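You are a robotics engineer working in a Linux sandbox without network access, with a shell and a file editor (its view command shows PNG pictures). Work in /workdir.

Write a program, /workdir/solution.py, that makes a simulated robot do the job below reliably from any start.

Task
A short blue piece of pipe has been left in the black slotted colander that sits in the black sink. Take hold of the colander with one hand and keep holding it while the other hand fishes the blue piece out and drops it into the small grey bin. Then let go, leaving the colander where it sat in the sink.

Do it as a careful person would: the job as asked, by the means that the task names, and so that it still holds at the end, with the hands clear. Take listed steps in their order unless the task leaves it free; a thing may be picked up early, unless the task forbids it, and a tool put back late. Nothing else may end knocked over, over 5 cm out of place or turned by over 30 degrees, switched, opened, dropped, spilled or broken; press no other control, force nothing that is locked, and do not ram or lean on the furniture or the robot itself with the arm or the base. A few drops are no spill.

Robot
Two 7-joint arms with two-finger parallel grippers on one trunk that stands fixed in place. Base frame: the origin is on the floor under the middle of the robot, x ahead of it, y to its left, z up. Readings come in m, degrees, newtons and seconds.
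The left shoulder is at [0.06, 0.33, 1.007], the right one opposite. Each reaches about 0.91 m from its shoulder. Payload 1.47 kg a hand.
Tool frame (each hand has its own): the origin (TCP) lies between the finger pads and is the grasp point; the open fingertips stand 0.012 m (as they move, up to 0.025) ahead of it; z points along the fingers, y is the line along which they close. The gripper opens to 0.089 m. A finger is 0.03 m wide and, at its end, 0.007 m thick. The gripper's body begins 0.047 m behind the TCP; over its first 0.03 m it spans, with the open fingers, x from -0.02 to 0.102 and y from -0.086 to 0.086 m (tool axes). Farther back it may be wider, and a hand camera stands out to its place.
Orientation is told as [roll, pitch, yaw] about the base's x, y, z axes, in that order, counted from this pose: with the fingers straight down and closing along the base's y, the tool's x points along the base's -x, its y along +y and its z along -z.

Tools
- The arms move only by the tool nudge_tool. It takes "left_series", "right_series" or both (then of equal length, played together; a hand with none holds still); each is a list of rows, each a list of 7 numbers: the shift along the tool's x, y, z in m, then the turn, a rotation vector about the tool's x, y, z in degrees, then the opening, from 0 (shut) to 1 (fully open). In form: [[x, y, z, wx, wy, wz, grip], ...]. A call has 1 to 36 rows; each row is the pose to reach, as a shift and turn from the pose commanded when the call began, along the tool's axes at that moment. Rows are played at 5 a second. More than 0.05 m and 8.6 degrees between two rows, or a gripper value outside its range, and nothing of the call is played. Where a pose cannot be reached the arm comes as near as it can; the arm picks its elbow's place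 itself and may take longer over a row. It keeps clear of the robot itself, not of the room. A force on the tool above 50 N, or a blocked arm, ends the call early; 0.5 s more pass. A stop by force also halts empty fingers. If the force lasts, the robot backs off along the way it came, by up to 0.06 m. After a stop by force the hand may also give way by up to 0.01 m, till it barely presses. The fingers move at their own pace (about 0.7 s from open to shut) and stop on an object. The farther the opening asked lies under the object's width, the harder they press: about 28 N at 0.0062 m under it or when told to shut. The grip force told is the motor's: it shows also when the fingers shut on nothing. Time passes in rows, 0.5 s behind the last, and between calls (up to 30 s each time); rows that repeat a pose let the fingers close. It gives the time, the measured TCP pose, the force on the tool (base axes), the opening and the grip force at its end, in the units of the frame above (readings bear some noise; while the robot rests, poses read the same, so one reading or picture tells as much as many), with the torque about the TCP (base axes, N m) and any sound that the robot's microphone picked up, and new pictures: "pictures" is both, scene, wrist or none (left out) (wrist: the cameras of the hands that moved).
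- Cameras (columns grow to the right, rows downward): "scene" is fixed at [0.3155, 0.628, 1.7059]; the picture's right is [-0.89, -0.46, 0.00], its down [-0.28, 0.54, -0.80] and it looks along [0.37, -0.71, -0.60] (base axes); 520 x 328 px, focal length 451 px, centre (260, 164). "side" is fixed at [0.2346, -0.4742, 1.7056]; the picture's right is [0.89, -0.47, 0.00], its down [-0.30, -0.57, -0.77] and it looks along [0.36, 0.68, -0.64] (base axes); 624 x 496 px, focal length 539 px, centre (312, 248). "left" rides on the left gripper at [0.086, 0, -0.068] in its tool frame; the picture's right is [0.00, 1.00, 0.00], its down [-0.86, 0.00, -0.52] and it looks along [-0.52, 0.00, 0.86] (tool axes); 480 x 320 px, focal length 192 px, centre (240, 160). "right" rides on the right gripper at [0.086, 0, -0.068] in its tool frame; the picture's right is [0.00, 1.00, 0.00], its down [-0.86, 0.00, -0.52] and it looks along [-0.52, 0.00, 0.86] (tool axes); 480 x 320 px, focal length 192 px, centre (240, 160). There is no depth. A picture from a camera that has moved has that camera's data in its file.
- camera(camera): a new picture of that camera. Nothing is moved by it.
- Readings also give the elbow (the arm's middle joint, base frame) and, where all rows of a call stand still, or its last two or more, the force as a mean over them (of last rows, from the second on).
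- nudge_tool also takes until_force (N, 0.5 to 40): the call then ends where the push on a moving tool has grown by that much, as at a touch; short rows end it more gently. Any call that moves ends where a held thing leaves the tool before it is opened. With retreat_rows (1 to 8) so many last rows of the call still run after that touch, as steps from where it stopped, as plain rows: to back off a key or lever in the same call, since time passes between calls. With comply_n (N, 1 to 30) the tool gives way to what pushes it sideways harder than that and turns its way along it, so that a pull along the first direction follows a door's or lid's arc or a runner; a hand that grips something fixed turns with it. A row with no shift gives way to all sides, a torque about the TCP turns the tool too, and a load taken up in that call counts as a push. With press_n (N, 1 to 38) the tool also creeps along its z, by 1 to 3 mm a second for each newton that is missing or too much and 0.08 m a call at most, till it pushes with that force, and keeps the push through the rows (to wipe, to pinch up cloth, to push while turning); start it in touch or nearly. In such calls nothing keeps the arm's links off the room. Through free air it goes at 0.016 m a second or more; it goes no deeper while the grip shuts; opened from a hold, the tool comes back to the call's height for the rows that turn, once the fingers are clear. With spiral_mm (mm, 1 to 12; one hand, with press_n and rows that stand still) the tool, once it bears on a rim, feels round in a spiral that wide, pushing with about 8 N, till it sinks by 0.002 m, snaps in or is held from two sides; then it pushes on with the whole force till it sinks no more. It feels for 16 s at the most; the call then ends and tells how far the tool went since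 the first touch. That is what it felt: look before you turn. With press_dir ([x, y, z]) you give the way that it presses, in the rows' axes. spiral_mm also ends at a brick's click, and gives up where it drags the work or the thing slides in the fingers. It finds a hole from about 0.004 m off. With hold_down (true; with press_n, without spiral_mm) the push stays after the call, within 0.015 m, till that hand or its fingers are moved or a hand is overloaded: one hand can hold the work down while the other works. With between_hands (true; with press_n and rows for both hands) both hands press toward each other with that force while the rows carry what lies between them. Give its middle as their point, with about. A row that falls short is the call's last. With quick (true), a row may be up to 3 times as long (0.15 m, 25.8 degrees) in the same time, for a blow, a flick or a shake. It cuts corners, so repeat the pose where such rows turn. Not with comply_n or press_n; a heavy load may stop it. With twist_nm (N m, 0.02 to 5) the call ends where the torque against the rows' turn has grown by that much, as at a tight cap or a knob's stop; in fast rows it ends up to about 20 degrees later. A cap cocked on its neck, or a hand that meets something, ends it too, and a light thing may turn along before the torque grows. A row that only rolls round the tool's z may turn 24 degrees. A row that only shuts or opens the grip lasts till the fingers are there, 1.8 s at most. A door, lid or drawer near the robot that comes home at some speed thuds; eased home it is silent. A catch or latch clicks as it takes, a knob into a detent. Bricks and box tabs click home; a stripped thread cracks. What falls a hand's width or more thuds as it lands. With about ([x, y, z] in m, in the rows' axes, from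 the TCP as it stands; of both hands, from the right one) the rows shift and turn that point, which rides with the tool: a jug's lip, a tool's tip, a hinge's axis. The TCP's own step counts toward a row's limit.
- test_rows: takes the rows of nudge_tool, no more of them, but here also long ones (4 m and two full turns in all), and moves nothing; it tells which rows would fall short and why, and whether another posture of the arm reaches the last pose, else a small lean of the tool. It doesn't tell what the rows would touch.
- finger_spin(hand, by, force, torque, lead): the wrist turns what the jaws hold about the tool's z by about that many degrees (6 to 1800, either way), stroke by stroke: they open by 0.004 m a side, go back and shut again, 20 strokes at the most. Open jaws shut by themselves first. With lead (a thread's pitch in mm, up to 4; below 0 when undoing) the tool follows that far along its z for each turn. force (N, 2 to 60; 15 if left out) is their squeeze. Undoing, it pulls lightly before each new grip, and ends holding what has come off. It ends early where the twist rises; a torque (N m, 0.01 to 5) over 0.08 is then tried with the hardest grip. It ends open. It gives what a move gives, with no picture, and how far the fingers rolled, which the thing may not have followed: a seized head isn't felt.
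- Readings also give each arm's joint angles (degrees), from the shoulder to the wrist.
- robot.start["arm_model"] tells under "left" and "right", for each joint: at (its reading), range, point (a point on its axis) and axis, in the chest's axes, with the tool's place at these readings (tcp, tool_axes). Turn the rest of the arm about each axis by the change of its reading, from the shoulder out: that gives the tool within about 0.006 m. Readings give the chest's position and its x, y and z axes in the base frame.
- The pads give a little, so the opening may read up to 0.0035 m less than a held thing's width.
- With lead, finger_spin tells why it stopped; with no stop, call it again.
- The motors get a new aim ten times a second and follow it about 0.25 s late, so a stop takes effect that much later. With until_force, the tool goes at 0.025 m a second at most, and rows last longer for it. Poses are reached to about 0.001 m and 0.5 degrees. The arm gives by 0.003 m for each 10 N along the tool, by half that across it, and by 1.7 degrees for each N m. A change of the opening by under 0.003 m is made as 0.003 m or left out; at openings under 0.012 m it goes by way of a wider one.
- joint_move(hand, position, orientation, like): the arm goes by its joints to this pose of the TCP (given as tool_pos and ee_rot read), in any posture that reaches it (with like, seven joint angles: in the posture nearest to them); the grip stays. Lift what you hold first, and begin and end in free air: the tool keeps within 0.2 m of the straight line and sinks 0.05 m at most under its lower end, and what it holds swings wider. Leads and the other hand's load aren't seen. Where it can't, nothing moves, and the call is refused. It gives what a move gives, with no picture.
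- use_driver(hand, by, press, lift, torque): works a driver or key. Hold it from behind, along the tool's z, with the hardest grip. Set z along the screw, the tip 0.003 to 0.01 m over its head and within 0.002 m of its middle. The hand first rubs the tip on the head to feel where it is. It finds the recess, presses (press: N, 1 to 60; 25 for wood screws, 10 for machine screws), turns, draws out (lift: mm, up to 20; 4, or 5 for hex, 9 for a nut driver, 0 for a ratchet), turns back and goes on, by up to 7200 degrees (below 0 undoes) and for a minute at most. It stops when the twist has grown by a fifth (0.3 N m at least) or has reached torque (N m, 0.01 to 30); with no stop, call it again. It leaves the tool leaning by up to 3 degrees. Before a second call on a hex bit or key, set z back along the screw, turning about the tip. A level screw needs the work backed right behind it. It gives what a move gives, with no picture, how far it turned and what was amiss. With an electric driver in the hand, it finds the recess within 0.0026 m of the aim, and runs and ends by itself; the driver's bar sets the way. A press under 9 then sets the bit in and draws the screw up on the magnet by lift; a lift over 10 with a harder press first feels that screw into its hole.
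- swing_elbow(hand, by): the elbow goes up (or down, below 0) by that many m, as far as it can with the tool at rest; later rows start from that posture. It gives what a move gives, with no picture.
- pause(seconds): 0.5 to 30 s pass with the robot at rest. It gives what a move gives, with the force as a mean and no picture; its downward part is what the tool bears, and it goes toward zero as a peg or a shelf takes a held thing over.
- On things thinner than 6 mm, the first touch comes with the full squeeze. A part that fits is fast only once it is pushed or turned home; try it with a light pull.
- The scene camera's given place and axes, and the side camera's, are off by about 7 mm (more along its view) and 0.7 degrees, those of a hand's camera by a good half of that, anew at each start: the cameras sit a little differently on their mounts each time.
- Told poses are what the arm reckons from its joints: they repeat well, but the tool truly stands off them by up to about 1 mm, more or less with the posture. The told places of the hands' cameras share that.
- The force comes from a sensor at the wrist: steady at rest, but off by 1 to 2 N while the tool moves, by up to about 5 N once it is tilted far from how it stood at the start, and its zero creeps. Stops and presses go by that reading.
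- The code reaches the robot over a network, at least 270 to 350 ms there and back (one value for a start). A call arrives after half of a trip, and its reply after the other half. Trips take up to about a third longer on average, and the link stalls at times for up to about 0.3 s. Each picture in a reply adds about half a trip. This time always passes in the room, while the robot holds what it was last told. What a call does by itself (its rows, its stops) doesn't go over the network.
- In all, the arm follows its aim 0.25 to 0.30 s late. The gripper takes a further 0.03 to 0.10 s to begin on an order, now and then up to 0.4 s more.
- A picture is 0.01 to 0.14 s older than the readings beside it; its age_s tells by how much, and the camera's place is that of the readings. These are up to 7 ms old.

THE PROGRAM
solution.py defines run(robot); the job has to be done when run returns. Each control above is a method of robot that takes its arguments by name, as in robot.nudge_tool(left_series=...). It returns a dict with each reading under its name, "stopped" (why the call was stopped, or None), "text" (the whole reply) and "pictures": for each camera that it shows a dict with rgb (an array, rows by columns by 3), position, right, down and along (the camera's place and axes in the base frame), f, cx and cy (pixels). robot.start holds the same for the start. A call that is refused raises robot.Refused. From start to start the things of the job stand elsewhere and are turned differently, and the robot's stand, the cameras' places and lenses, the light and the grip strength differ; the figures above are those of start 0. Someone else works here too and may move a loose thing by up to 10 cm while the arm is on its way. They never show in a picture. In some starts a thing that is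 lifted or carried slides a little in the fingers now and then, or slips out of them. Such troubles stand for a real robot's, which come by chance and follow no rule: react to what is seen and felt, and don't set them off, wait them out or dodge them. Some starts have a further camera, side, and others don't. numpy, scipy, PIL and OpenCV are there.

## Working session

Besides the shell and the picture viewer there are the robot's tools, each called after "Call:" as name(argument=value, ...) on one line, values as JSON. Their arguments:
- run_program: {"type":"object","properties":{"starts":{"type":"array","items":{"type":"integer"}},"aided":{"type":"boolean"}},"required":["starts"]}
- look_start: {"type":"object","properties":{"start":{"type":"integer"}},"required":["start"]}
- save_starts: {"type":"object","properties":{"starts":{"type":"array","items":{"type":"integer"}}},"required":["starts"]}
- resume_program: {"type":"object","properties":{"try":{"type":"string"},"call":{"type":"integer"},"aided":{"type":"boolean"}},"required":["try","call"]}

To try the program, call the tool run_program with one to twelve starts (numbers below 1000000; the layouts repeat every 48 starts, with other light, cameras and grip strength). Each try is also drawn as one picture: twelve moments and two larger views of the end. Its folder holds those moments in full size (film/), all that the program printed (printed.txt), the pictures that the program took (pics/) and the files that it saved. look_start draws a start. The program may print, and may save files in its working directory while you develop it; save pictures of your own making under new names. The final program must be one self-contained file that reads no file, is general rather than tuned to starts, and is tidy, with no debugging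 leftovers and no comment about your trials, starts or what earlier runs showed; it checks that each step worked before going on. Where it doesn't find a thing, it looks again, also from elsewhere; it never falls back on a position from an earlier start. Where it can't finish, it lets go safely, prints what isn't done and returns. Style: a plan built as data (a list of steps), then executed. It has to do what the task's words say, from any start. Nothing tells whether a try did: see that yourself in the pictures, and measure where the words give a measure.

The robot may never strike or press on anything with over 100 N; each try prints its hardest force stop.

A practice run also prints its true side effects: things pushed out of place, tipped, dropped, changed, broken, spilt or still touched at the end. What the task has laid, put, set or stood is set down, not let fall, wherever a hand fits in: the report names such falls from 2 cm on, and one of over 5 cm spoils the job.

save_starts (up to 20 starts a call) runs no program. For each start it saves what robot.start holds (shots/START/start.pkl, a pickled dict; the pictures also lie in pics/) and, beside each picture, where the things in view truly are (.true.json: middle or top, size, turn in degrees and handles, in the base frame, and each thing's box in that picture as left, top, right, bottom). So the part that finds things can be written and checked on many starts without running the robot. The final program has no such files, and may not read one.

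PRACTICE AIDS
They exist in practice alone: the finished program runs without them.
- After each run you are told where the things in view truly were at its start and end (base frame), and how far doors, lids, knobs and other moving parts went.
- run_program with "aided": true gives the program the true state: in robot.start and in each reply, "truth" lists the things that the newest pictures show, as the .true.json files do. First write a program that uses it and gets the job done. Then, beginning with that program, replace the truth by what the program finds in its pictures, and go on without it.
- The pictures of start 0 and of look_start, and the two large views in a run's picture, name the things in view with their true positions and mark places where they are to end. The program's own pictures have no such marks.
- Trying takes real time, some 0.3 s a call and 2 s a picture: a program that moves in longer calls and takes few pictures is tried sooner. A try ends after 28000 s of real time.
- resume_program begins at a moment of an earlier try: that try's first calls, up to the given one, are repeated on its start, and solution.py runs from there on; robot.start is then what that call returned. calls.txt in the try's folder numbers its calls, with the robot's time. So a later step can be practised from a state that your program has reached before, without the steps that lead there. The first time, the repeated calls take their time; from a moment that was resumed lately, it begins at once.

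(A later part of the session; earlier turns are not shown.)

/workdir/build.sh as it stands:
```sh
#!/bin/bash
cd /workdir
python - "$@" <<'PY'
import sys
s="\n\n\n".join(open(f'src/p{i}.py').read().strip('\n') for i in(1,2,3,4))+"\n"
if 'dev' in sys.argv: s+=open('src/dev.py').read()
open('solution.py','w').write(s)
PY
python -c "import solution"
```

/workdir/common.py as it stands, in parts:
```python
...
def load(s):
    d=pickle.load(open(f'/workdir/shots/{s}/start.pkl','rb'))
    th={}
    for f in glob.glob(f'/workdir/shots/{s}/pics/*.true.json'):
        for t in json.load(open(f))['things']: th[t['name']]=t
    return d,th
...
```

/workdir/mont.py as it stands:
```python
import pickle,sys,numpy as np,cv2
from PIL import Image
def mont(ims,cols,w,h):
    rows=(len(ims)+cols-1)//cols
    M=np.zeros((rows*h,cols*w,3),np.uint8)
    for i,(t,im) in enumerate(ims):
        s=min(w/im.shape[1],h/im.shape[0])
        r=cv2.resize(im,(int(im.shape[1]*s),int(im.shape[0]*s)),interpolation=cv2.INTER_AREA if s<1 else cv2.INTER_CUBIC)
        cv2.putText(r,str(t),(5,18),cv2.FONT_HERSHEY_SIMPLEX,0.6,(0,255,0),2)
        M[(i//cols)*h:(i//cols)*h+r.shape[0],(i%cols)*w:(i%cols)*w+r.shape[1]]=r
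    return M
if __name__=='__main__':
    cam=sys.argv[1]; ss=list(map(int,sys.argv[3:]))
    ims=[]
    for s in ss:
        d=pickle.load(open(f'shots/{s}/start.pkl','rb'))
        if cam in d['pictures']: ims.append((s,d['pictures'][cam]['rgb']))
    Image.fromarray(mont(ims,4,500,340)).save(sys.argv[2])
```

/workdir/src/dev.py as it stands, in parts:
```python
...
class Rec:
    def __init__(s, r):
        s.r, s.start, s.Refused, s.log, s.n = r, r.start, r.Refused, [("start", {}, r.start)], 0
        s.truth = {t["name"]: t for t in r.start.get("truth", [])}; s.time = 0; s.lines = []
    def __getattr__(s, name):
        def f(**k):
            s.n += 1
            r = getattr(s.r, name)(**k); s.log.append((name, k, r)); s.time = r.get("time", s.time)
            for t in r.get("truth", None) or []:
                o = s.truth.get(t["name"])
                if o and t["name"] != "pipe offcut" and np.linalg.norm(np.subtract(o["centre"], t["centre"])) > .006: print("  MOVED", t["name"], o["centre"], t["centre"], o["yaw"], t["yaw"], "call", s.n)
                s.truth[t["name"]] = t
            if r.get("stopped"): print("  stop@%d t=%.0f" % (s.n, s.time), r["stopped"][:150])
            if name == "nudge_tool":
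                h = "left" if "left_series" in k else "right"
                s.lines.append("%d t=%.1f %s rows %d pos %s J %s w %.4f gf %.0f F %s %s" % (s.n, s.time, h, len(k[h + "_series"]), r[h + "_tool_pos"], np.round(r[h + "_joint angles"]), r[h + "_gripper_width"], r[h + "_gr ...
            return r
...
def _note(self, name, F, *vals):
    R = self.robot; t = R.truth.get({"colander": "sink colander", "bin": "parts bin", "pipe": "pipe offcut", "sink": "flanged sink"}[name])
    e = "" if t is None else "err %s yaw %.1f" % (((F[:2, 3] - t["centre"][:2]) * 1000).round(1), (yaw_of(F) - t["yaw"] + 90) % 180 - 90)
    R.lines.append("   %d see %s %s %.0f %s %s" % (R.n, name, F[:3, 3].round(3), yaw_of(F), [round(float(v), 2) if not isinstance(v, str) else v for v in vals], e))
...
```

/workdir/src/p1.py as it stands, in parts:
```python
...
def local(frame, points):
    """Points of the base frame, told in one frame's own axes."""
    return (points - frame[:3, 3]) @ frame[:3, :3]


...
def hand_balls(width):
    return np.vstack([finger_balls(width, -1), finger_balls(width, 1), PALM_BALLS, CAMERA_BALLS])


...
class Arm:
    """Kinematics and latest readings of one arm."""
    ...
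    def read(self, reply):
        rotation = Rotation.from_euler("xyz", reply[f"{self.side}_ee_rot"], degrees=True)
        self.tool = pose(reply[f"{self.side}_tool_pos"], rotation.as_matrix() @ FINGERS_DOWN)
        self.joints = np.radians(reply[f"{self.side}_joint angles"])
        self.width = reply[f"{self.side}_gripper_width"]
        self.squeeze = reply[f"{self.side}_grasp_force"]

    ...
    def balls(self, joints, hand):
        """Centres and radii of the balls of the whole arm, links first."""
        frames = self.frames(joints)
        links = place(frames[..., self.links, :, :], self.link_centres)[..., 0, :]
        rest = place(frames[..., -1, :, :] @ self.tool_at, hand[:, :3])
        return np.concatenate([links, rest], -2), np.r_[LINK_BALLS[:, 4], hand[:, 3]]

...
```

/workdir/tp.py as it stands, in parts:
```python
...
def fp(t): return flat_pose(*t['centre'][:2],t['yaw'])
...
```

```bash
cd /workdir && cat runs/007_start0/trace.txt runs/007_start29/trace.txt | cut -c1-220
```

```text
   4 see sink [0.668 0.173 0.   ] 135 [0.37, 0.52, 0.94] err [2.6 2.7] yaw 0.3
   4 see colander [0.697 0.114 0.   ] 136 [0.36, 0.76, 1.0] err [3.7 1.2] yaw 1.1
   4 see bin [ 0.498 -0.04   0.   ] -58 [0.64, 0.6, 1.0] err [3.4 0.5] yaw -0.4
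   route left cost 0.17 margin 1.61 optcost 0.01 open 0.064 lean 35 t 0.4
5 t=5.4 left rows 2 pos [0.2792, 0.1579, 1.2948] J [  53.  -21.   -9.   80.   -4.  121. -137.] w 0.0640 gf 0 F [-0.1, 0.0, -0.1] 
   4 see sink [ 0.687 -0.25   0.   ] 90 [0.3, 0.46, 0.98] err [-3.4  0.2] yaw -0.3
   4 see colander [ 0.666 -0.31   0.   ] 90 [0.41, 0.79, 1.0] err [-4.3  0.4] yaw -0.3
   4 see bin [0.415 0.066 0.   ] 98 [0.51, 0.58, 1.0] err [-1.1 -0.9] yaw 0.8
   route right cost 0.17 margin 1.49 optcost 0.00 open 0.064 lean 35 t 0.4
5 t=5.9 right rows 2 pos [0.2961, -0.256, 1.295] J [  77.  -33.  -27.   82.  -18.  126. -136.] w 0.0640 gf 0 F [0.2, -0.2, -0.1] 
6 t=9.9 right rows 15 pos [0.464, -0.2751, 1.2628] J [ 57. -20. -37.  86. -10.  96. -77.] w 0.0640 gf 0 F [-1.0, 0.8, -0.1] 
7 t=13.8 right rows 15 pos [0.615, -0.3239, 1.2595] J [ 40.  -7. -38.  89.   2.  62.  -9.] w 0.0640 gf 0 F [-1.2, 1.7, 0.9] 
   8 see colander [ 0.668 -0.309  0.   ] 91 [0.35, 0.84, 0.84] err [-2.4  0.6] yaw 1.0
   8 see pipe [ 0.699 -0.309  1.076] 90 [0.77, 'colander'] err [-1.4  1.4] yaw 0.4
   route left cost 0.52 margin 0.52 optcost 0.33 open 0.028 lean 55 t 1.0
9 t=17.8 left rows 2 pos [0.3169, 0.0486, 1.2951] J [  37.   -0.   11.   60.    0.  121. -132.] w 0.0276 gf 0 F [0.2, -0.1, 0.0] 
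10 t=23.3 left rows 23 pos [0.386, -0.0559, 1.3042] J [32. -3. 14. 72.  7. 86.  7.] w 0.0279 gf 0 F [0.1, 0.5, 0.0] 
11 t=28.9 left rows 23 pos [0.5683, -0.2248, 1.23] J [ 31.  40.  13.  41.  35.  64. 125.] w 0.0276 gf 0 F [0.5, 1.0, -1.0] 
   13 see colander [ 0.668 -0.308  0.   ] 91 [0.21, 0.68, 1.0] err [-1.8  1.8] yaw 0.5
14 t=31.7 left rows 3 pos [0.5693, -0.2226, 1.2314] J [ 31.  40.  14.  40.  35.  65. 125.] w 0.0279 gf 0 F [0.3, 0.6, -0.7] 
15 t=35.1 left rows 12 pos [0.5693, -0.2227, 1.185] J [ 29.  35.  15.  55.  38.  57. 118.] w 0.0276 gf 0 F [0.5, 0.6, -0.8] 
16 t=36.8 left rows 2 pos [0.5692, -0.2227, 1.1847] J [ 29.  35.  15.  56.  38.  57. 118.] w 0.0040 gf 21 F [0.2, 1.1, -0.7] 
   17 see pipe [ 0.696 -0.308  1.076] 89 [0.85, 'colander'] err [-1.1  0.8] yaw -2.2
   route right cost 0.15 margin 0.72 optcost 0.18 open 0.064 lean 24 t 0.4
18 t=39.9 right rows 6 pos [0.6679, -0.3078, 1.244] J [ 31.  18. -41.  60.  14.  82.  -3.] w 0.0640 gf 0 F [-0.6, 0.6, 0.5] 
   19 see pipe [ 0.697 -0.308  1.076] 90 [0.87, 'colander'] err [-0.4 -0. ] yaw -1.4
20 t=43.4 right rows 10 pos [0.6823, -0.3073, 1.1379] J [ 40.  14. -44.  84.  11.  62.  -4.] w 0.0640 gf 0 F [-0.8, 0.9, 0.6] 
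   21 see pipe [ 0.696 -0.308  1.076] 90 [0.88, 'colander'] err [-0.7 -0.1] yaw -1.2
22 t=47.2 right rows 11 pos [0.6881, -0.309, 1.0937] J [ 39.  15. -43.  91.  12.  55.  -5.] w 0.0640 gf 0 F [-0.6, 0.7, 0.3] 
23 t=48.9 right rows 2 pos [0.6882, -0.3091, 1.0937] J [ 39.  15. -43.  91.  12.  55.  -5.] w 0.0460 gf 22 F [-0.7, 0.8, 0.5] 
24 t=52.4 right rows 13 pos [0.6679, -0.3074, 1.2444] J [ 32.  18. -41.  60.  15.  82.  -5.] w 0.0460 gf 22 F [-0.6, 1.0, 0.3] 
   26 see bin [0.401 0.064 0.   ] 98 [0.25, 0.5, 1.0] err [-14.9  -3.2] yaw 1.0
   route right cost 0.32 margin 0.87 optcost 0.16 open 0.064 lean 20 t 0.4
27 t=58.8 right rows 16 pos [0.4088, -0.1919, 1.2402] J [ 45. -47. -21. 125.   2.  60.  -7.] w 0.0460 gf 22 F [-0.9, 2.0, 1.0] 
28 t=62.9 right rows 16 pos [0.3915, 0.0268, 1.0178] J [ 61. -11. -16. 125.   9.  48. -36.] w 0.0460 gf 22 F [-0.1, 0.6, 0.5] 
   31 see bin [0.414 0.066 0.   ] 96 [0.3, 0.66, 1.0] err [-2.2 -0.9] yaw -0.6
32 t=69.8 right rows 20 pos [0.4127, 0.0593, 0.9394] J [ 61.   2. -16. 126.  17.  36. -42.] w 0.0460 gf 22 F [-0.1, 0.8, 0.5] 
33 t=71.3 right rows 2 pos [0.4124, 0.0593, 0.9393] J [ 61.   2. -16. 126.  17.  36. -42.] w 0.0636 gf 0 F [0.1, 0.7, 0.5] 
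34 t=73.8 right rows 8 pos [0.4058, 0.0315, 1.0195] J [ 59.  -8. -16. 123.  11.  49. -38.] w 0.0636 gf 0 F [0.1, 0.8, 0.0] 
   35 see pipe [0.409 0.062 0.914] 166 [0.89, 'bin'] err [-0.8 -0.7] yaw 0.1
36 t=76.0 left rows 2 pos [0.5686, -0.2221, 1.1847] J [ 29.  34.  15.  56.  38.  57. 118.] w 0.0279 gf 0 F [0.2, 0.5, -0.6] 
37 t=79.3 left rows 12 pos [0.5701, -0.2224, 1.2298] J [ 31.  41.  14.  39.  34.  66. 125.] w 0.0279 gf 0 F [0.2, 0.5, -0.9] 
   route left cost 0.20 margin 0.97 optcost 0.21 open 0.064 lean 57 t 0.4
38 t=81.4 left rows 2 pos [0.5699, -0.2224, 1.2297] J [ 31.  41.  14.  39.  34.  66. 125.] w 0.0640 gf 0 F [0.1, 0.5, -0.9] 
39 t=85.3 left rows 15 pos [0.5524, -0.1475, 1.2792] J [17. 16. 22. 73. 40. 51. 36.] w 0.0640 gf 0 F [0.7, 1.0, -0.8] 
40 t=89.2 left rows 15 pos [0.59, -0.1729, 1.2974] J [ 24.  23.  23.  62.  11.  42. -23.] w 0.0640 gf 0 F [0.6, 0.6, -0.1] 
```

View /workdir/runs/007_start29/film.png

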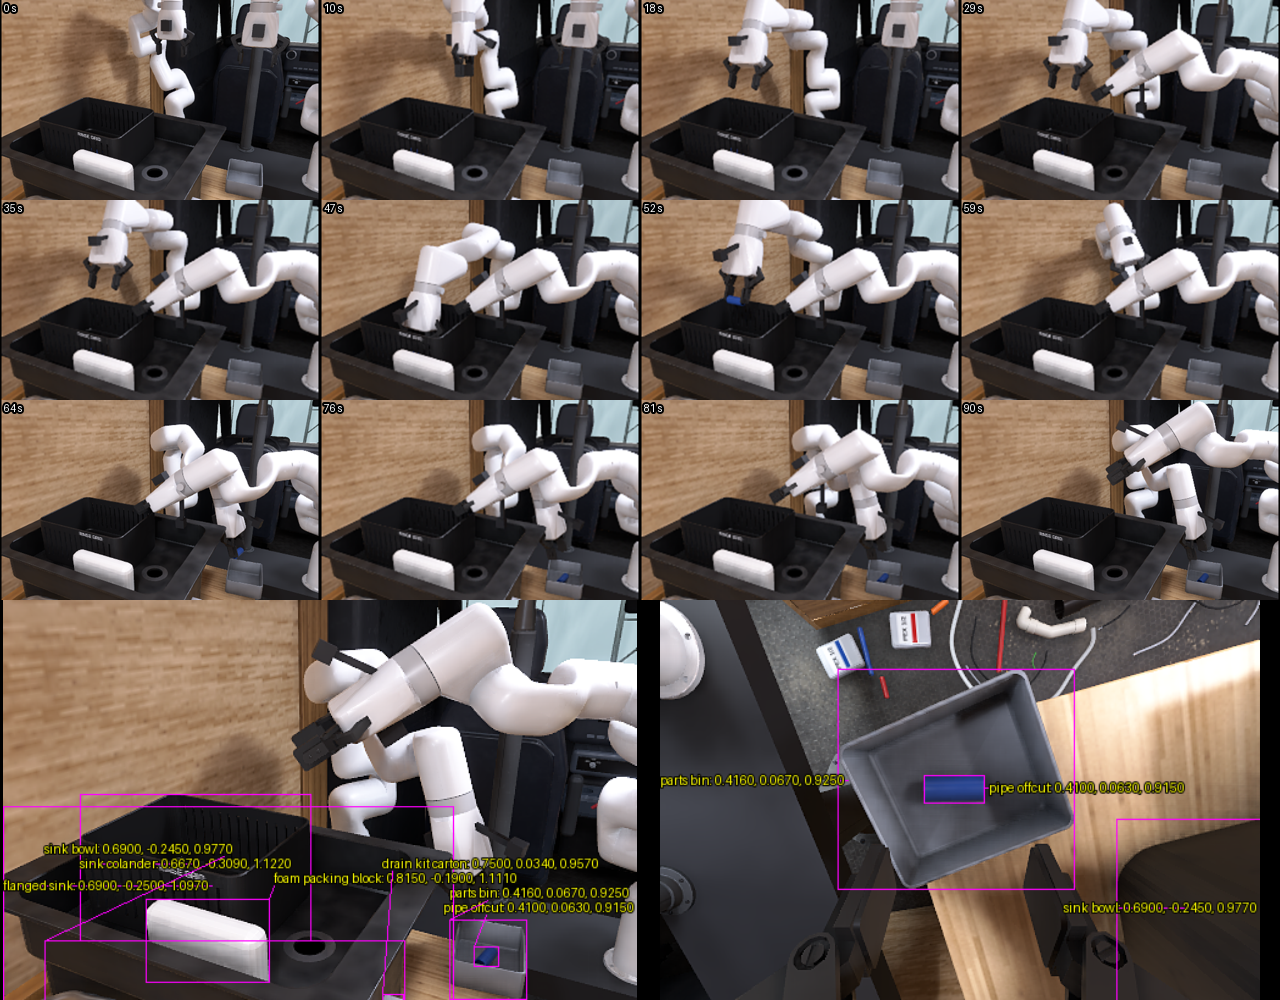

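```bash
cd /workdir && sed -i 's/if o and t\["name"\] != "pipe offcut" and np/if o and t["name"] in ("parts bin", "sink colander", "pipe offcut") and not (t["name"] == "pipe offcut" and min(r.get("left_grasp_force", s.gf), r.get("right_grasp_force", s.gf)) + s.gf > 5) and np/; s/o\["yaw"\], t\["yaw"\], "call"/o.get("yaw"), t.get("yaw"), "call"/; s/s.time = 0; s.lines/s.time = 0; s.gf = 0; s.lines/; s/            if r.get("stopped"): print/            if "left_grasp_force" in r: s.gf = min(r["left_grasp_force"], r["right_grasp_force"])\n            if r.get("stopped"): print/; s/(yaw_of(F) - t\["yaw"\] + 90)/(yaw_of(F) - t.get("yaw", 0) + 90)/' src/dev.py && ./build.sh dev
```

```text
(no output)
```

Call:
run_program(starts=[0,1,2,3,4,5,6,7,8,40,44,21], aided=true)

```text
start 0: the program ran to its end; ended at 71 s after 39 calls; force stops 0; side effects: none; picture: runs/008_start0/film.png
truly, at the start (base frame, m): sink colander middle [0.693, 0.113, 1.122], turned 135.0 degrees; pipe offcut middle [0.714, 0.134, 1.076], turned 135.0 degrees; parts bin middle [0.495, -0.041, 0.925], turned -58.0 degrees; flanged sink middle [0.665, 0.17, 1.097], turned 135.0 degrees
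truly, at the end (base frame, m): sink colander middle [0.695, 0.11, 1.122], turned 135.0 degrees; pipe offcut middle [0.509, -0.042, 0.915], turned 15.0 degrees; parts bin middle [0.495, -0.041, 0.925], turned -58.0 degrees; flanged sink middle [0.665, 0.17, 1.097], turned 135.0 degrees; sink bowl middle [0.661, 0.173, 0.977], turned 135.0 degrees; foam packing block middle [0.711, 0.3, 1.111]; braided tap hose middle [0.919, 0.185, 0.984]; braided tap hose middle [0.925, 0.178, 0.974]
Could not drop the pipe into the bin: the pipe is not in the bin.
Could not find the pipe: the pipe is not in sight.
Could not find the pipe: the pipe is not in sight.
Could not find the pipe: the pipe is not in sight.
Could not find the pipe: the pipe is not in sight.
Not done: find the pipe; fish the pipe out; carry the pipe to the bin; drop the pipe into the bin; let go of the colander; move the hands clear.
calls 39 time 70.8

start 1: the program ran to its end; ended at 83 s after 39 calls; force stops 0; side effects: none; picture: runs/008_start1/film.png
truly, at the start (base frame, m): sink colander middle [0.67, -0.26, 1.122], turned 90.0 degrees; pipe offcut middle [0.7, -0.26, 1.076], turned 90.0 degrees; parts bin middle [0.42, -0.246, 0.925], turned 160.0 degrees
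truly, at the end (base frame, m): sink colander middle [0.671, -0.261, 1.122], turned 89.0 degrees; pipe offcut middle [0.422, -0.253, 0.915], turned -136.0 degrees; parts bin middle [0.42, -0.246, 0.925], turned 160.0 degrees; flanged sink middle [0.69, -0.2, 1.097], turned 90.0 degrees; foam packing block middle [0.815, -0.14, 1.111]; sink bowl middle [0.69, -0.195, 0.977], turned 90.0 degrees; drain kit carton middle [0.75, 0.084, 0.957], turned 90.0 degrees
Done: the pipe is in the bin and the colander is where it sat.
calls 39 time 81.9

start 2: the program ran to its end; ended at 79 s after 42 calls; force stops 0; side effects: none; picture: runs/008_start2/film.png
truly, at the start (base frame, m): sink colander middle [0.62, -0.26, 1.122], turned 90.0 degrees; pipe offcut middle [0.65, -0.26, 1.076], turned 90.0 degrees; parts bin middle [0.384, -0.049, 0.925], turned 67.0 degrees; flanged sink middle [0.64, -0.2, 1.097], turned 90.0 degrees
truly, at the end (base frame, m): sink colander middle [0.62, -0.26, 1.122], turned 90.0 degrees; pipe offcut middle [0.391, -0.05, 0.915], turned 118.0 degrees; parts bin middle [0.384, -0.049, 0.925], turned 67.0 degrees; flanged sink middle [0.64, -0.2, 1.097], turned 90.0 degrees; foam packing block middle [0.765, -0.14, 1.111]; sink bowl middle [0.64, -0.195, 0.977], turned 90.0 degrees; drain kit carton middle [0.7, 0.084, 0.957], turned 90.0 degrees; braided tap hose middle [0.831, -0.368, 0.984]
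Could not drop the pipe into the bin: the pipe is not in the bin.
Could not find the pipe: the pipe is not in sight.
Could not find the pipe: the pipe is not in sight.
Could not find the pipe: the pipe is not in sight.
Could not find the pipe: the pipe is not in sight.
Not done: find the pipe; fish the pipe out; carry the pipe to the bin; drop the pipe into the bin; let go of the colander; move the hands clear.
calls 42 time 78.8

start 3: the program ran to its end; ended at 68 s after 33 calls; force stops 0; side effects: floor pipe was dropped, not set down; picture: runs/008_start3/film.png
truly, at the start (base frame, m): sink colander middle [0.62, -0.26, 1.122], turned 90.0 degrees; pipe offcut middle [0.65, -0.26, 1.076], turned 90.0 degrees; parts bin middle [0.389, -0.153, 0.925], turned -159.0 degrees; flanged sink middle [0.64, -0.2, 1.097], turned 90.0 degrees
truly, at the end (base frame, m): sink colander middle [0.621, -0.26, 1.122], turned 90.0 degrees; pipe offcut middle [0.423, -0.167, 0.915], turned -128.0 degrees; parts bin middle [0.389, -0.153, 0.925], turned -159.0 degrees; flanged sink middle [0.64, -0.2, 1.097], turned 90.0 degrees; foam packing block middle [0.765, -0.14, 1.111]; sink bowl middle [0.64, -0.195, 0.977], turned 90.0 degrees
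  stop@26 t=59 stopped in row 7 (right hand): the arm was blocked; the commanded pose is now the measured one
Could not carry the pipe to the bin: the right hand did not get there: stopped in row 7 (right hand): the arm was blocked; the commanded pose is now the measured one.
Could not find the pipe: the pipe is not in sight.
Could not find the pipe: the pipe is not in sight.
Could not find the pipe: the pipe is not in sight.
Could not find the pipe: the pipe is not in sight.
Not done: find the pipe; fish the pipe out; carry the pipe to the bin; drop the pipe into the bin; let go of the colander; move the hands clear.
calls 33 time 68.0

start 4: the program ran to its end; ended at 81 s after 39 calls; force stops 0; side effects: none; picture: runs/008_start4/film.png
truly, at the start (base frame, m): sink colander middle [0.62, -0.26, 1.122], turned 90.0 degrees; pipe offcut middle [0.65, -0.26, 1.076], turned 90.0 degrees; parts bin middle [0.38, -0.259, 0.925], turned -53.0 degrees; flanged sink middle [0.64, -0.2, 1.097], turned 90.0 degrees
truly, at the end (base frame, m): sink colander middle [0.621, -0.26, 1.122], turned 90.0 degrees; pipe offcut middle [0.379, -0.262, 0.915], turned 0.0 degrees; parts bin middle [0.38, -0.259, 0.925], turned -53.0 degrees; flanged sink middle [0.64, -0.2, 1.097], turned 90.0 degrees; sink bowl middle [0.64, -0.195, 0.977], turned 90.0 degrees; foam packing block middle [0.765, -0.14, 1.111]; drain kit carton middle [0.7, 0.084, 0.957], turned 90.0 degrees
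Done: the pipe is in the bin and the colander is where it sat.
calls 39 time 80.3

start 5: the program ran to its end; ended at 84 s after 42 calls; force stops 0; side effects: none; picture: runs/008_start5/film.png
truly, at the start (base frame, m): sink colander middle [0.62, -0.26, 1.122], turned 90.0 degrees; pipe offcut middle [0.65, -0.26, 1.076], turned 90.0 degrees; parts bin middle [0.373, -0.256, 0.925], turned -107.0 degrees; flanged sink middle [0.64, -0.2, 1.097], turned 90.0 degrees
truly, at the end (base frame, m): sink colander middle [0.621, -0.261, 1.122], turned 89.0 degrees; pipe offcut middle [0.373, -0.245, 0.915], turned 49.0 degrees; parts bin middle [0.373, -0.256, 0.925], turned -107.0 degrees; flanged sink middle [0.64, -0.2, 1.097], turned 90.0 degrees; foam packing block middle [0.765, -0.14, 1.111]; sink bowl middle [0.64, -0.195, 0.977], turned 90.0 degrees
Could not carry the pipe to the bin: the bin is not in sight.
Could not find the pipe: the pipe is not in sight.
Could not find the pipe: the pipe is not in sight.
Could not find the pipe: the pipe is not in sight.
Could not find the pipe: the pipe is not in sight.
Not done: find the pipe; fish the pipe out; carry the pipe to the bin; drop the pipe into the bin; let go of the colander; move the hands clear.
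calls 42 time 83.9

start 6: the program ran to its end; ended at 95 s after 42 calls; force stops 0; side effects: none; picture: runs/008_start6/film.png
truly, at the start (base frame, m): sink colander middle [0.67, -0.21, 1.122], turned 90.0 degrees; pipe offcut middle [0.7, -0.21, 1.076], turned 90.0 degrees; parts bin middle [0.436, -0.213, 0.925], turned -110.0 degrees
truly, at the end (base frame, m): sink colander middle [0.671, -0.21, 1.122], turned 90.0 degrees; pipe offcut middle [0.439, -0.226, 0.915], turned 59.0 degrees; parts bin middle [0.436, -0.213, 0.925], turned -110.0 degrees; flanged sink middle [0.69, -0.15, 1.097], turned 90.0 degrees; sink bowl middle [0.69, -0.145, 0.977], turned 90.0 degrees; foam packing block middle [0.815, -0.09, 1.111]
  MOVED pipe offcut [0.701, -0.21, 1.076] [0.681, -0.301, 1.076] 90.0 89.0 call 18
Could not fish the pipe out: the pipe is not where it was.
Done: the pipe is in the bin and the colander is where it sat.
calls 42 time 94.3

start 7: the program ran to its end; ended at 78 s after 38 calls; force stops 0; side effects: floor pipe was dropped, not set down; picture: runs/008_start7/film.png
truly, at the start (base frame, m): sink colander middle [0.67, -0.26, 1.122], turned 90.0 degrees; pipe offcut middle [0.7, -0.26, 1.076], turned 90.0 degrees; parts bin middle [0.421, -0.23, 0.925], turned -101.0 degrees
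truly, at the end (base frame, m): sink colander middle [0.673, -0.259, 1.122], turned 90.0 degrees; pipe offcut middle [0.446, -0.257, 0.915], turned -3.0 degrees; parts bin middle [0.421, -0.23, 0.925], turned -101.0 degrees; flanged sink middle [0.69, -0.2, 1.097], turned 90.0 degrees; foam packing block middle [0.815, -0.14, 1.111]; sink bowl middle [0.69, -0.195, 0.977], turned 90.0 degrees; braided tap hose middle [0.881, -0.369, 0.984]
  stop@27 t=60 stopped in row 17 (right hand): the arm was blocked; the commanded pose is now the measured one
Could not carry the pipe to the bin: the right hand did not get there: stopped in row 17 (right hand): the arm was blocked; the commanded pose is now the measured one.
Could not fish the pipe out: the pipe is not where it was.
Could not find the pipe: the pipe is not in sight.
Could not find the pipe: the pipe is not in sight.
Could not find the pipe: the pipe is not in sight.
Could not find the pipe: the pipe is not in sight.
Not done: find the pipe; fish the pipe out; carry the pipe to the bin; drop the pipe into the bin; let go of the colander; move the hands clear.
calls 38 time 77.9

start 8: the program ran to its end; ended at 83 s after 37 calls; force stops 0; side effects: none; picture: runs/008_start8/film.png
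truly, at the start (base frame, m): sink colander middle [0.62, -0.26, 1.122], turned 90.0 degrees; pipe offcut middle [0.65, -0.26, 1.076], turned 90.0 degrees; parts bin middle [0.379, 0.012, 0.925], turned -3.0 degrees; flanged sink middle [0.64, -0.2, 1.097], turned 90.0 degrees
truly, at the end (base frame, m): sink colander middle [0.619, -0.261, 1.122], turned 89.0 degrees; pipe offcut middle [0.379, 0.007, 0.915], turned 120.0 degrees; parts bin middle [0.379, 0.012, 0.925], turned -3.0 degrees; flanged sink middle [0.64, -0.2, 1.097], turned 90.0 degrees; foam packing block middle [0.765, -0.14, 1.111]; sink bowl middle [0.64, -0.195, 0.977], turned 90.0 degrees; drain kit carton middle [0.7, 0.084, 0.957], turned 90.0 degrees
Done: the pipe is in the bin and the colander is where it sat.
calls 37 time 82.7

start 40: the program ran to its end; ended at 76 s after 36 calls; force stops 0; side effects: none; picture: runs/008_start40/film.png
truly, at the start (base frame, m): sink colander middle [0.693, 0.255, 1.122], turned 135.0 degrees; pipe offcut middle [0.714, 0.276, 1.076], turned 135.0 degrees; parts bin middle [0.288, 0.34, 0.925], turned 126.0 degrees
truly, at the end (base frame, m): sink colander middle [0.694, 0.252, 1.122], turned 135.0 degrees; pipe offcut middle [0.288, 0.342, 0.915], turned -90.0 degrees; parts bin middle [0.288, 0.34, 0.925], turned 126.0 degrees; flanged sink middle [0.665, 0.311, 1.097], turned 135.0 degrees; drain kit carton middle [0.506, 0.554, 0.957], turned 135.0 degrees; foam packing block middle [0.711, 0.442, 1.111]; sink bowl middle [0.661, 0.315, 0.977], turned 135.0 degrees
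Done: the pipe is in the bin and the colander is where it sat.
calls 36 time 74.9

start 44: the program ran to its end; ended at 78 s after 38 calls; force stops 0; side effects: none; picture: runs/008_start44/film.png
truly, at the start (base frame, m): sink colander middle [0.764, 0.113, 1.122], turned 135.0 degrees; pipe offcut middle [0.785, 0.134, 1.076], turned 135.0 degrees; parts bin middle [0.532, 0.006, 0.925], turned -28.0 degrees
truly, at the end (base frame, m): sink colander middle [0.762, 0.111, 1.122], turned 136.0 degrees; pipe offcut middle [0.528, 0.008, 0.915], turned 14.0 degrees; parts bin middle [0.532, 0.006, 0.925], turned -28.0 degrees; flanged sink middle [0.735, 0.17, 1.097], turned 135.0 degrees; sink bowl middle [0.732, 0.173, 0.977], turned 135.0 degrees; foam packing block middle [0.781, 0.3, 1.111]; drain kit carton middle [0.577, 0.413, 0.957], turned 135.0 degrees
Done: the pipe is in the bin and the colander is where it sat.
calls 38 time 77.6

start 21: the program ran to its end; ended at 66 s after 34 calls; force stops 0; side effects: none; picture: runs/008_start21/film.png
truly, at the start (base frame, m): sink colander middle [0.62, -0.26, 1.122], turned 90.0 degrees; pipe offcut middle [0.65, -0.26, 1.076], turned 90.0 degrees; parts bin middle [0.378, 0.087, 0.925], turned -60.0 degrees; flanged sink middle [0.64, -0.2, 1.097], turned 90.0 degrees
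truly, at the end (base frame, m): sink colander middle [0.62, -0.26, 1.122], turned 89.0 degrees; parts bin middle [0.378, 0.087, 0.925], turned -60.0 degrees; flanged sink middle [0.64, -0.2, 1.097], turned 90.0 degrees; foam packing block middle [0.765, -0.14, 1.111]; sink bowl middle [0.64, -0.195, 0.977], turned 90.0 degrees; drain kit carton middle [0.7, 0.084, 0.957], turned 90.0 degrees; braided tap hose middle [0.831, -0.369, 0.984]
  stop@27 t=57 stopped in row 13 (right hand): the arm was blocked (forearm on something outside); the commanded pose is now the measured one
Could not carry the pipe to the bin: the right hand did not get there: stopped in row 13 (right hand): the arm was blocked (forearm on something outside); the commanded pose is now the measured one.
  MOVED pipe offcut [0.449, -0.289, 0.911] [0.456, -0.287, 0.911] -77.0 -77.0 call 29
Could not find the pipe: the pipe is not in sight.
Could not find the pipe: the pipe is not in sight.
  MOVED pipe offcut [0.459, -0.286, 0.911] [0.465, -0.285, 0.911] -78.0 -78.0 call 31
Could not find the pipe: the pipe is not in sight.
Could not find the pipe: the pipe is not in sight.
Not done: find the pipe; fish the pipe out; carry the pipe to the bin; drop the pipe into the bin; let go of the colander; move the hands clear.
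calls 34 time 65.3
```

```bash
cd /workdir && for s in 3 7 21; do echo == $s; grep -n -B7 -A2 blocked runs/008_start$s/trace.txt | cut -c1-230; done; ls runs/008_start3/film
```

```text
== 3
23-   20 see pipe [ 0.651 -0.259  1.076] 90 [0.85, 'colander'] err [-0.4  1.1] yaw 0.1
24-21 t=45.4 right rows 12 pos [0.6428, -0.2598, 1.0934] J [ 32.   3. -25. 101.  -2.  52.   8.] w 0.0640 gf 0 F [-0.2, -0.1, 0.1] 
25-22 t=47.1 right rows 2 pos [0.6428, -0.2597, 1.0937] J [ 32.   3. -25. 101.  -2.  52.   8.] w 0.0460 gf 28 F [-0.1, 0.1, 0.1] 
26-23 t=50.6 right rows 13 pos [0.6216, -0.2588, 1.243] J [ 30.   5. -24.  74.  -1.  78.   7.] w 0.0460 gf 28 F [0.1, 0.1, -0.4] 
27-   24 see bin [ 0.382 -0.122  0.   ] -161 [0.12, 0.53, 0.47] err [-7.  31.1] yaw -2.0
28-   route right cost 0.32 margin 0.87 optcost 0.09 open 0.064 lean 10 t 0.5
29-25 t=56.4 right rows 16 pos [0.4043, -0.2353, 1.241] J [ 49. -35. -17. 107. -19.  87. -49.] w 0.0460 gf 28 F [0.1, -0.2, 0.1] 
30:26 t=59.4 right rows 16 pos [0.3531, -0.1825, 1.1646] J [ 51. -43.  -9. 126. -21.  80. -59.] w 0.0460 gf 28 F [0.1, 0.2, -0.3] stopped in row 7 (right hand): the arm was blocked; the commanded pose is now the measured one
31-27 t=60.9 right rows 2 pos [0.3531, -0.1826, 1.1647] J [ 51. -43.  -9. 126. -21.  80. -59.] w 0.0637 gf 0 F [0.1, 0.3, -0.1] 
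32-   28 see pipe [ 0.448 -0.099  1.15 ] 60 [0.37, 'flange'] err [25.3 68.2] yaw 8.4
== 7
22-20 t=42.8 right rows 10 pos [0.6958, -0.2602, 1.1386] J [ 42.  12. -40.  88.   6.  52.   4.] w 0.0640 gf 0 F [0.3, -0.4, 0.0] 
23-   21 see pipe [ 0.705 -0.26   1.076] 90 [0.85, 'colander'] err [ 1.9 -0.7] yaw 0.2
24-22 t=46.8 right rows 12 pos [0.7022, -0.2601, 1.0942] J [ 41.  13. -38.  94.   7.  46.   2.] w 0.0640 gf 0 F [-0.2, 0.0, 0.0] 
25-23 t=48.6 right rows 2 pos [0.7022, -0.2602, 1.0943] J [ 41.  13. -38.  94.   7.  46.   2.] w 0.0459 gf 21 F [-0.3, -0.1, 0.0] 
26-24 t=52.1 right rows 13 pos [0.6758, -0.2601, 1.2435] J [ 38.  13. -38.  69.   7.  70.   2.] w 0.0459 gf 21 F [0.1, -0.3, -0.1] 
27-   26 see bin [ 0.414 -0.359  0.   ] 91 [0.15, 0.58, 0.55] err [  -6.7 -129. ] yaw 11.8
28-   route right cost 0.43 margin 0.38 optcost 0.06 open 0.064 lean 10 t 1.0
29:27 t=60.0 right rows 22 pos [0.4154, -0.2554, 1.1608] J [ 35. -38. -22. 123.  -0.  74. -25.] w 0.0459 gf 21 F [0.1, -0.8, -0.3] stopped in row 17 (right hand): the arm was blocked; the commanded pose is now the measured one
30-28 t=61.8 right rows 2 pos [0.4155, -0.2554, 1.161] J [ 35. -38. -22. 123.  -0.  74. -25.] w 0.0637 gf 0 F [-0.1, -0.8, -0.1] 
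31-   29 see pipe [ 0.449 -0.258  0.914] -4 [0.89, 'bin'] err [ 3.2 -0.6] yaw -1.2
== 21
22-20 t=41.5 right rows 10 pos [0.6435, -0.2604, 1.1383] J [ 37.  -1. -28. 101.  -7.  50.  14.] w 0.0641 gf 0 F [-0.1, -0.2, 0.1] 
23-   21 see pipe [ 0.652 -0.259  1.076] 89 [0.89, 'colander'] err [1.9 1.7] yaw -0.1
24-22 t=45.1 right rows 11 pos [0.6485, -0.2587, 1.094] J [ 36.   0. -28. 107.  -7.  43.  13.] w 0.0641 gf 0 F [-0.1, 0.1, 0.0] 
25-23 t=47.2 right rows 2 pos [0.6486, -0.2586, 1.0943] J [ 36.   0. -28. 107.  -7.  43.  13.] w 0.0461 gf 28 F [-0.1, 0.1, 0.1] 
26-24 t=50.7 right rows 13 pos [0.6241, -0.26, 1.2435] J [ 35.  -0. -26.  83.  -5.  68.  11.] w 0.0461 gf 28 F [-0.2, 0.0, -0.3] 
27-   26 see bin [0.373 0.091 0.   ] 120 [0.11, 0.46, 1.0] err [-5.2  4.3] yaw -0.2
28-   route right cost 0.35 margin 0.69 optcost 0.17 open 0.064 lean 20 t 0.4
29:27 t=57.3 right rows 16 pos [0.4183, -0.2161, 1.2885] J [ 40. -42. -16. 113.  -2.  68.   8.] w 0.0461 gf 28 F [0.0, -0.1, -0.1] stopped in row 13 (right hand): the arm was blocked (forearm on something outside); the commanded p
30-28 t=58.7 right rows 2 pos [0.4182, -0.216, 1.2886] J [ 40. -42. -17. 113.  -2.  68.   8.] w 0.0635 gf 0 F [-0.1, 0.0, -0.1] 
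31-   29 see pipe [0.305 0.062 0.914] 101 [0.48, 'bin'] err [-150.7  348.5] yaw -2.0
00_0s.png
01_2s.png
02_17s.png
03_22s.png
04_27s.png
05_33s.png
06_45s.png
07_51s.png
08_51s.png
09_56s.png
10_68s.png
11_68s.png
```

View /workdir/runs/008_start21/film.png

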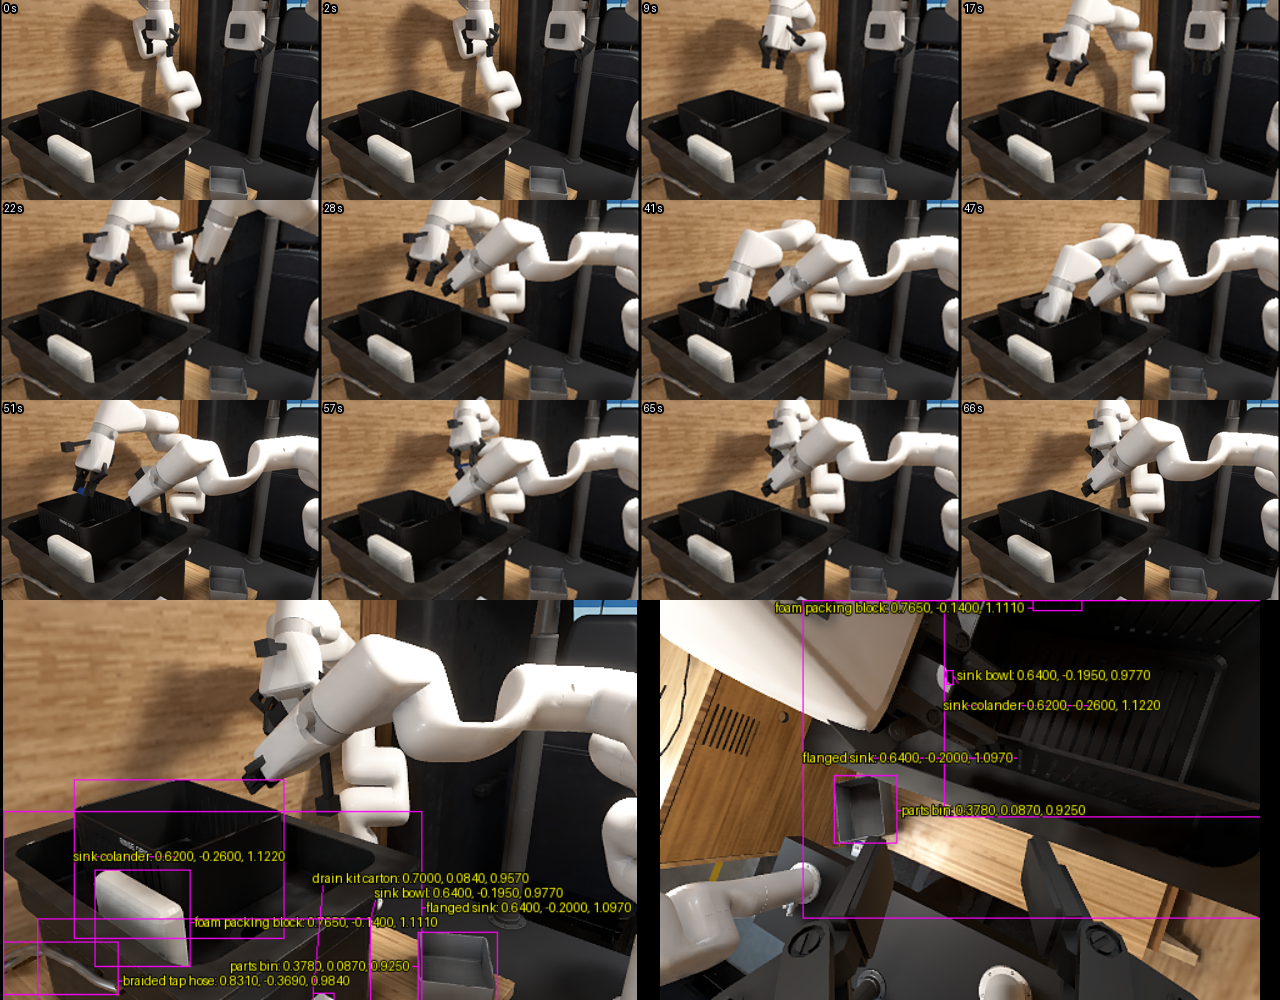

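```bash
cd /workdir && cat > blk.py <<'EOF'
from tp import *
import pickle
for s in (3,7,21):
    L=pickle.load(open(f'runs/008_start{s}/log.pkl','rb')); d,th=load(s); a=Arm('right',L[0][2]); Fs=fp(th['flanged sink'])
    for i,(n,k,r) in enumerate(L):
        if r.get('stopped'):
            a.read(r); c,rad=a.balls(a.joints,hand_balls(.046)); print(s,i,r['text'][:400]); print('elbow',r['right_elbow'],local(Fs,np.array(r['right_elbow'])))
            o=local(Fs,c); print(np.c_[c,o,rad][6:16].round(3))
EOF
python blk.py 2>&1 | sed 's/  */ /g'
```

```text
3 26 time: 59.4
left_tool_pos: [0.5231, -0.1724, 1.1867]
left_ee_rot: [-0.3, -50.2, -89.9]
left_ft_force: [-0.8, 0.5, -0.4]
left_wrist_torque: [0.01, 0.03, -0.02]
left_gripper_width: 0.0039
left_grasp_force: 26.2
left_joint angles: [50.3, 19.8, -18.2, 74.1, 52.4, 63.6, 110.1]
left_elbow: [0.1658, 0.2281, 1.2661]
right_tool_pos: [0.3531, -0.1825, 1.1646]
right_ee_rot: [21.4, -4.4, -77.9]
right_ft_force:
elbow [-0.035, -0.4592, 1.258] [-0.26 0.67 1.26]
[[-0.01 -0.41 1.12 -0.21 0.65 1.12 0.05]
 [-0.03 -0.44 1.16 -0.24 0.67 1.16 0.05]
 [-0.03 -0.45 1.22 -0.25 0.67 1.22 0.05]
 [-0.06 -0.44 1.26 -0.24 0.7 1.26 0.05]
 [-0.02 -0.47 1.26 -0.27 0.66 1.26 0.05]
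 [ 0.01 -0.51 1.25 -0.31 0.63 1.25 0.04]
 [ 0.04 -0.49 1.29 -0.29 0.6 1.29 0.04]
 [ 0.07 -0.45 1.34 -0.25 0.57 1.34 0.05]
 [ 0.03 -0.4 1.34 -0.2 0.61 1.34 0.04]
 [ 0.07 -0.37 1.35 -0.17 0.57 1.35 0.04]]
7 27 time: 60.0
left_tool_pos: [0.5742, -0.1734, 1.1848]
left_ee_rot: [-0.1, -55.2, -89.3]
left_ft_force: [0.1, -0.9, 0.0]
left_wrist_torque: [-0.22, 0.0, 0.06]
left_gripper_width: 0.0041
left_grasp_force: 19.0
left_joint angles: [31.0, 27.1, 3.4, 65.7, 49.4, 60.5, 109.2]
left_elbow: [0.213, 0.2351, 1.2438]
right_tool_pos: [0.4154, -0.2554, 1.1608]
right_ee_rot: [-4.1, 23.2, -140.2]
right_ft_force: [0.
elbow [-0.046, -0.4289, 1.267] [-0.23 0.74 1.27]
[[-0.02 -0.39 1.13 -0.19 0.71 1.13 0.05]
 [-0.05 -0.41 1.17 -0.2 0.74 1.17 0.05]
 [-0.05 -0.42 1.23 -0.22 0.74 1.23 0.05]
 [-0.06 -0.4 1.27 -0.2 0.74 1.27 0.05]
 [-0.04 -0.45 1.26 -0.25 0.73 1.26 0.05]
 [-0.03 -0.49 1.25 -0.29 0.71 1.25 0.04]
 [ 0.01 -0.49 1.29 -0.29 0.68 1.29 0.04]
 [ 0.06 -0.48 1.33 -0.28 0.63 1.33 0.05]
 [ 0.05 -0.42 1.35 -0.22 0.64 1.35 0.04]
 [ 0.1 -0.4 1.35 -0.2 0.59 1.35 0.04]]
21 27 time: 57.3
left_tool_pos: [0.523, -0.1694, 1.1868]
left_ee_rot: [0.1, -50.1, -90.6]
left_ft_force: [0.0, 0.2, 2.5]
left_wrist_torque: [0.29, 0.07, 0.02]
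left_gripper_width: 0.0041
left_grasp_force: 26.2
left_joint angles: [34.1, 18.6, 3.1, 75.2, 44.3, 60.0, 112.4]
left_elbow: [0.1767, 0.247, 1.268]
right_tool_pos: [0.4183, -0.2161, 1.2885]
right_ee_rot: [-16.8, 36.9, -169.8]
right_ft_force: [0.0, 
elbow [-0.0511, -0.4408, 1.26] [-0.24 0.69 1.26]
[[-0.02 -0.4 1.13 -0.2 0.66 1.13 0.05]
 [-0.05 -0.42 1.16 -0.22 0.69 1.16 0.05]
 [-0.05 -0.43 1.22 -0.23 0.69 1.22 0.05]
 [-0.06 -0.41 1.27 -0.21 0.7 1.27 0.05]
 [-0.04 -0.46 1.26 -0.26 0.68 1.26 0.05]
 [-0.02 -0.5 1.25 -0.3 0.66 1.25 0.04]
 [ 0.01 -0.5 1.29 -0.3 0.63 1.29 0.04]
 [ 0.04 -0.48 1.35 -0.28 0.6 1.35 0.05]
 [ 0.02 -0.43 1.36 -0.23 0.62 1.36 0.04]
 [ 0.06 -0.41 1.38 -0.21 0.58 1.38 0.04]]
```

```bash
cd /workdir && python - <<'EOF'
import glob,numpy as np,cv2
from PIL import Image
from mont import mont
ims=[(p[5:],np.array(Image.open(p).convert('RGB'))) for p in ['runs/008_start3/film/10_68s.png','runs/008_start7/film/'+sorted(__import__('os').listdir('runs/008_start7/film'))[-2],'runs/008_start21/film/'+sorted(__import__('os').listdir('runs/008_start21/film'))[-2]]]
for s in(3,7,21):
    p=sorted(glob.glob(f'runs/008_start{s}/pics/*_scene.png'))[-1]; ims.append((p[5:],np.array(Image.open(p).convert('RGB'))))
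print([i[1].shape for i in ims])
Image.fromarray(mont(ims,3,640,420)).save('view/a.png')
EOF
```

```text
[(400, 640, 3), (400, 640, 3), (400, 640, 3), (328, 520, 3), (328, 520, 3), (328, 520, 3)]
```

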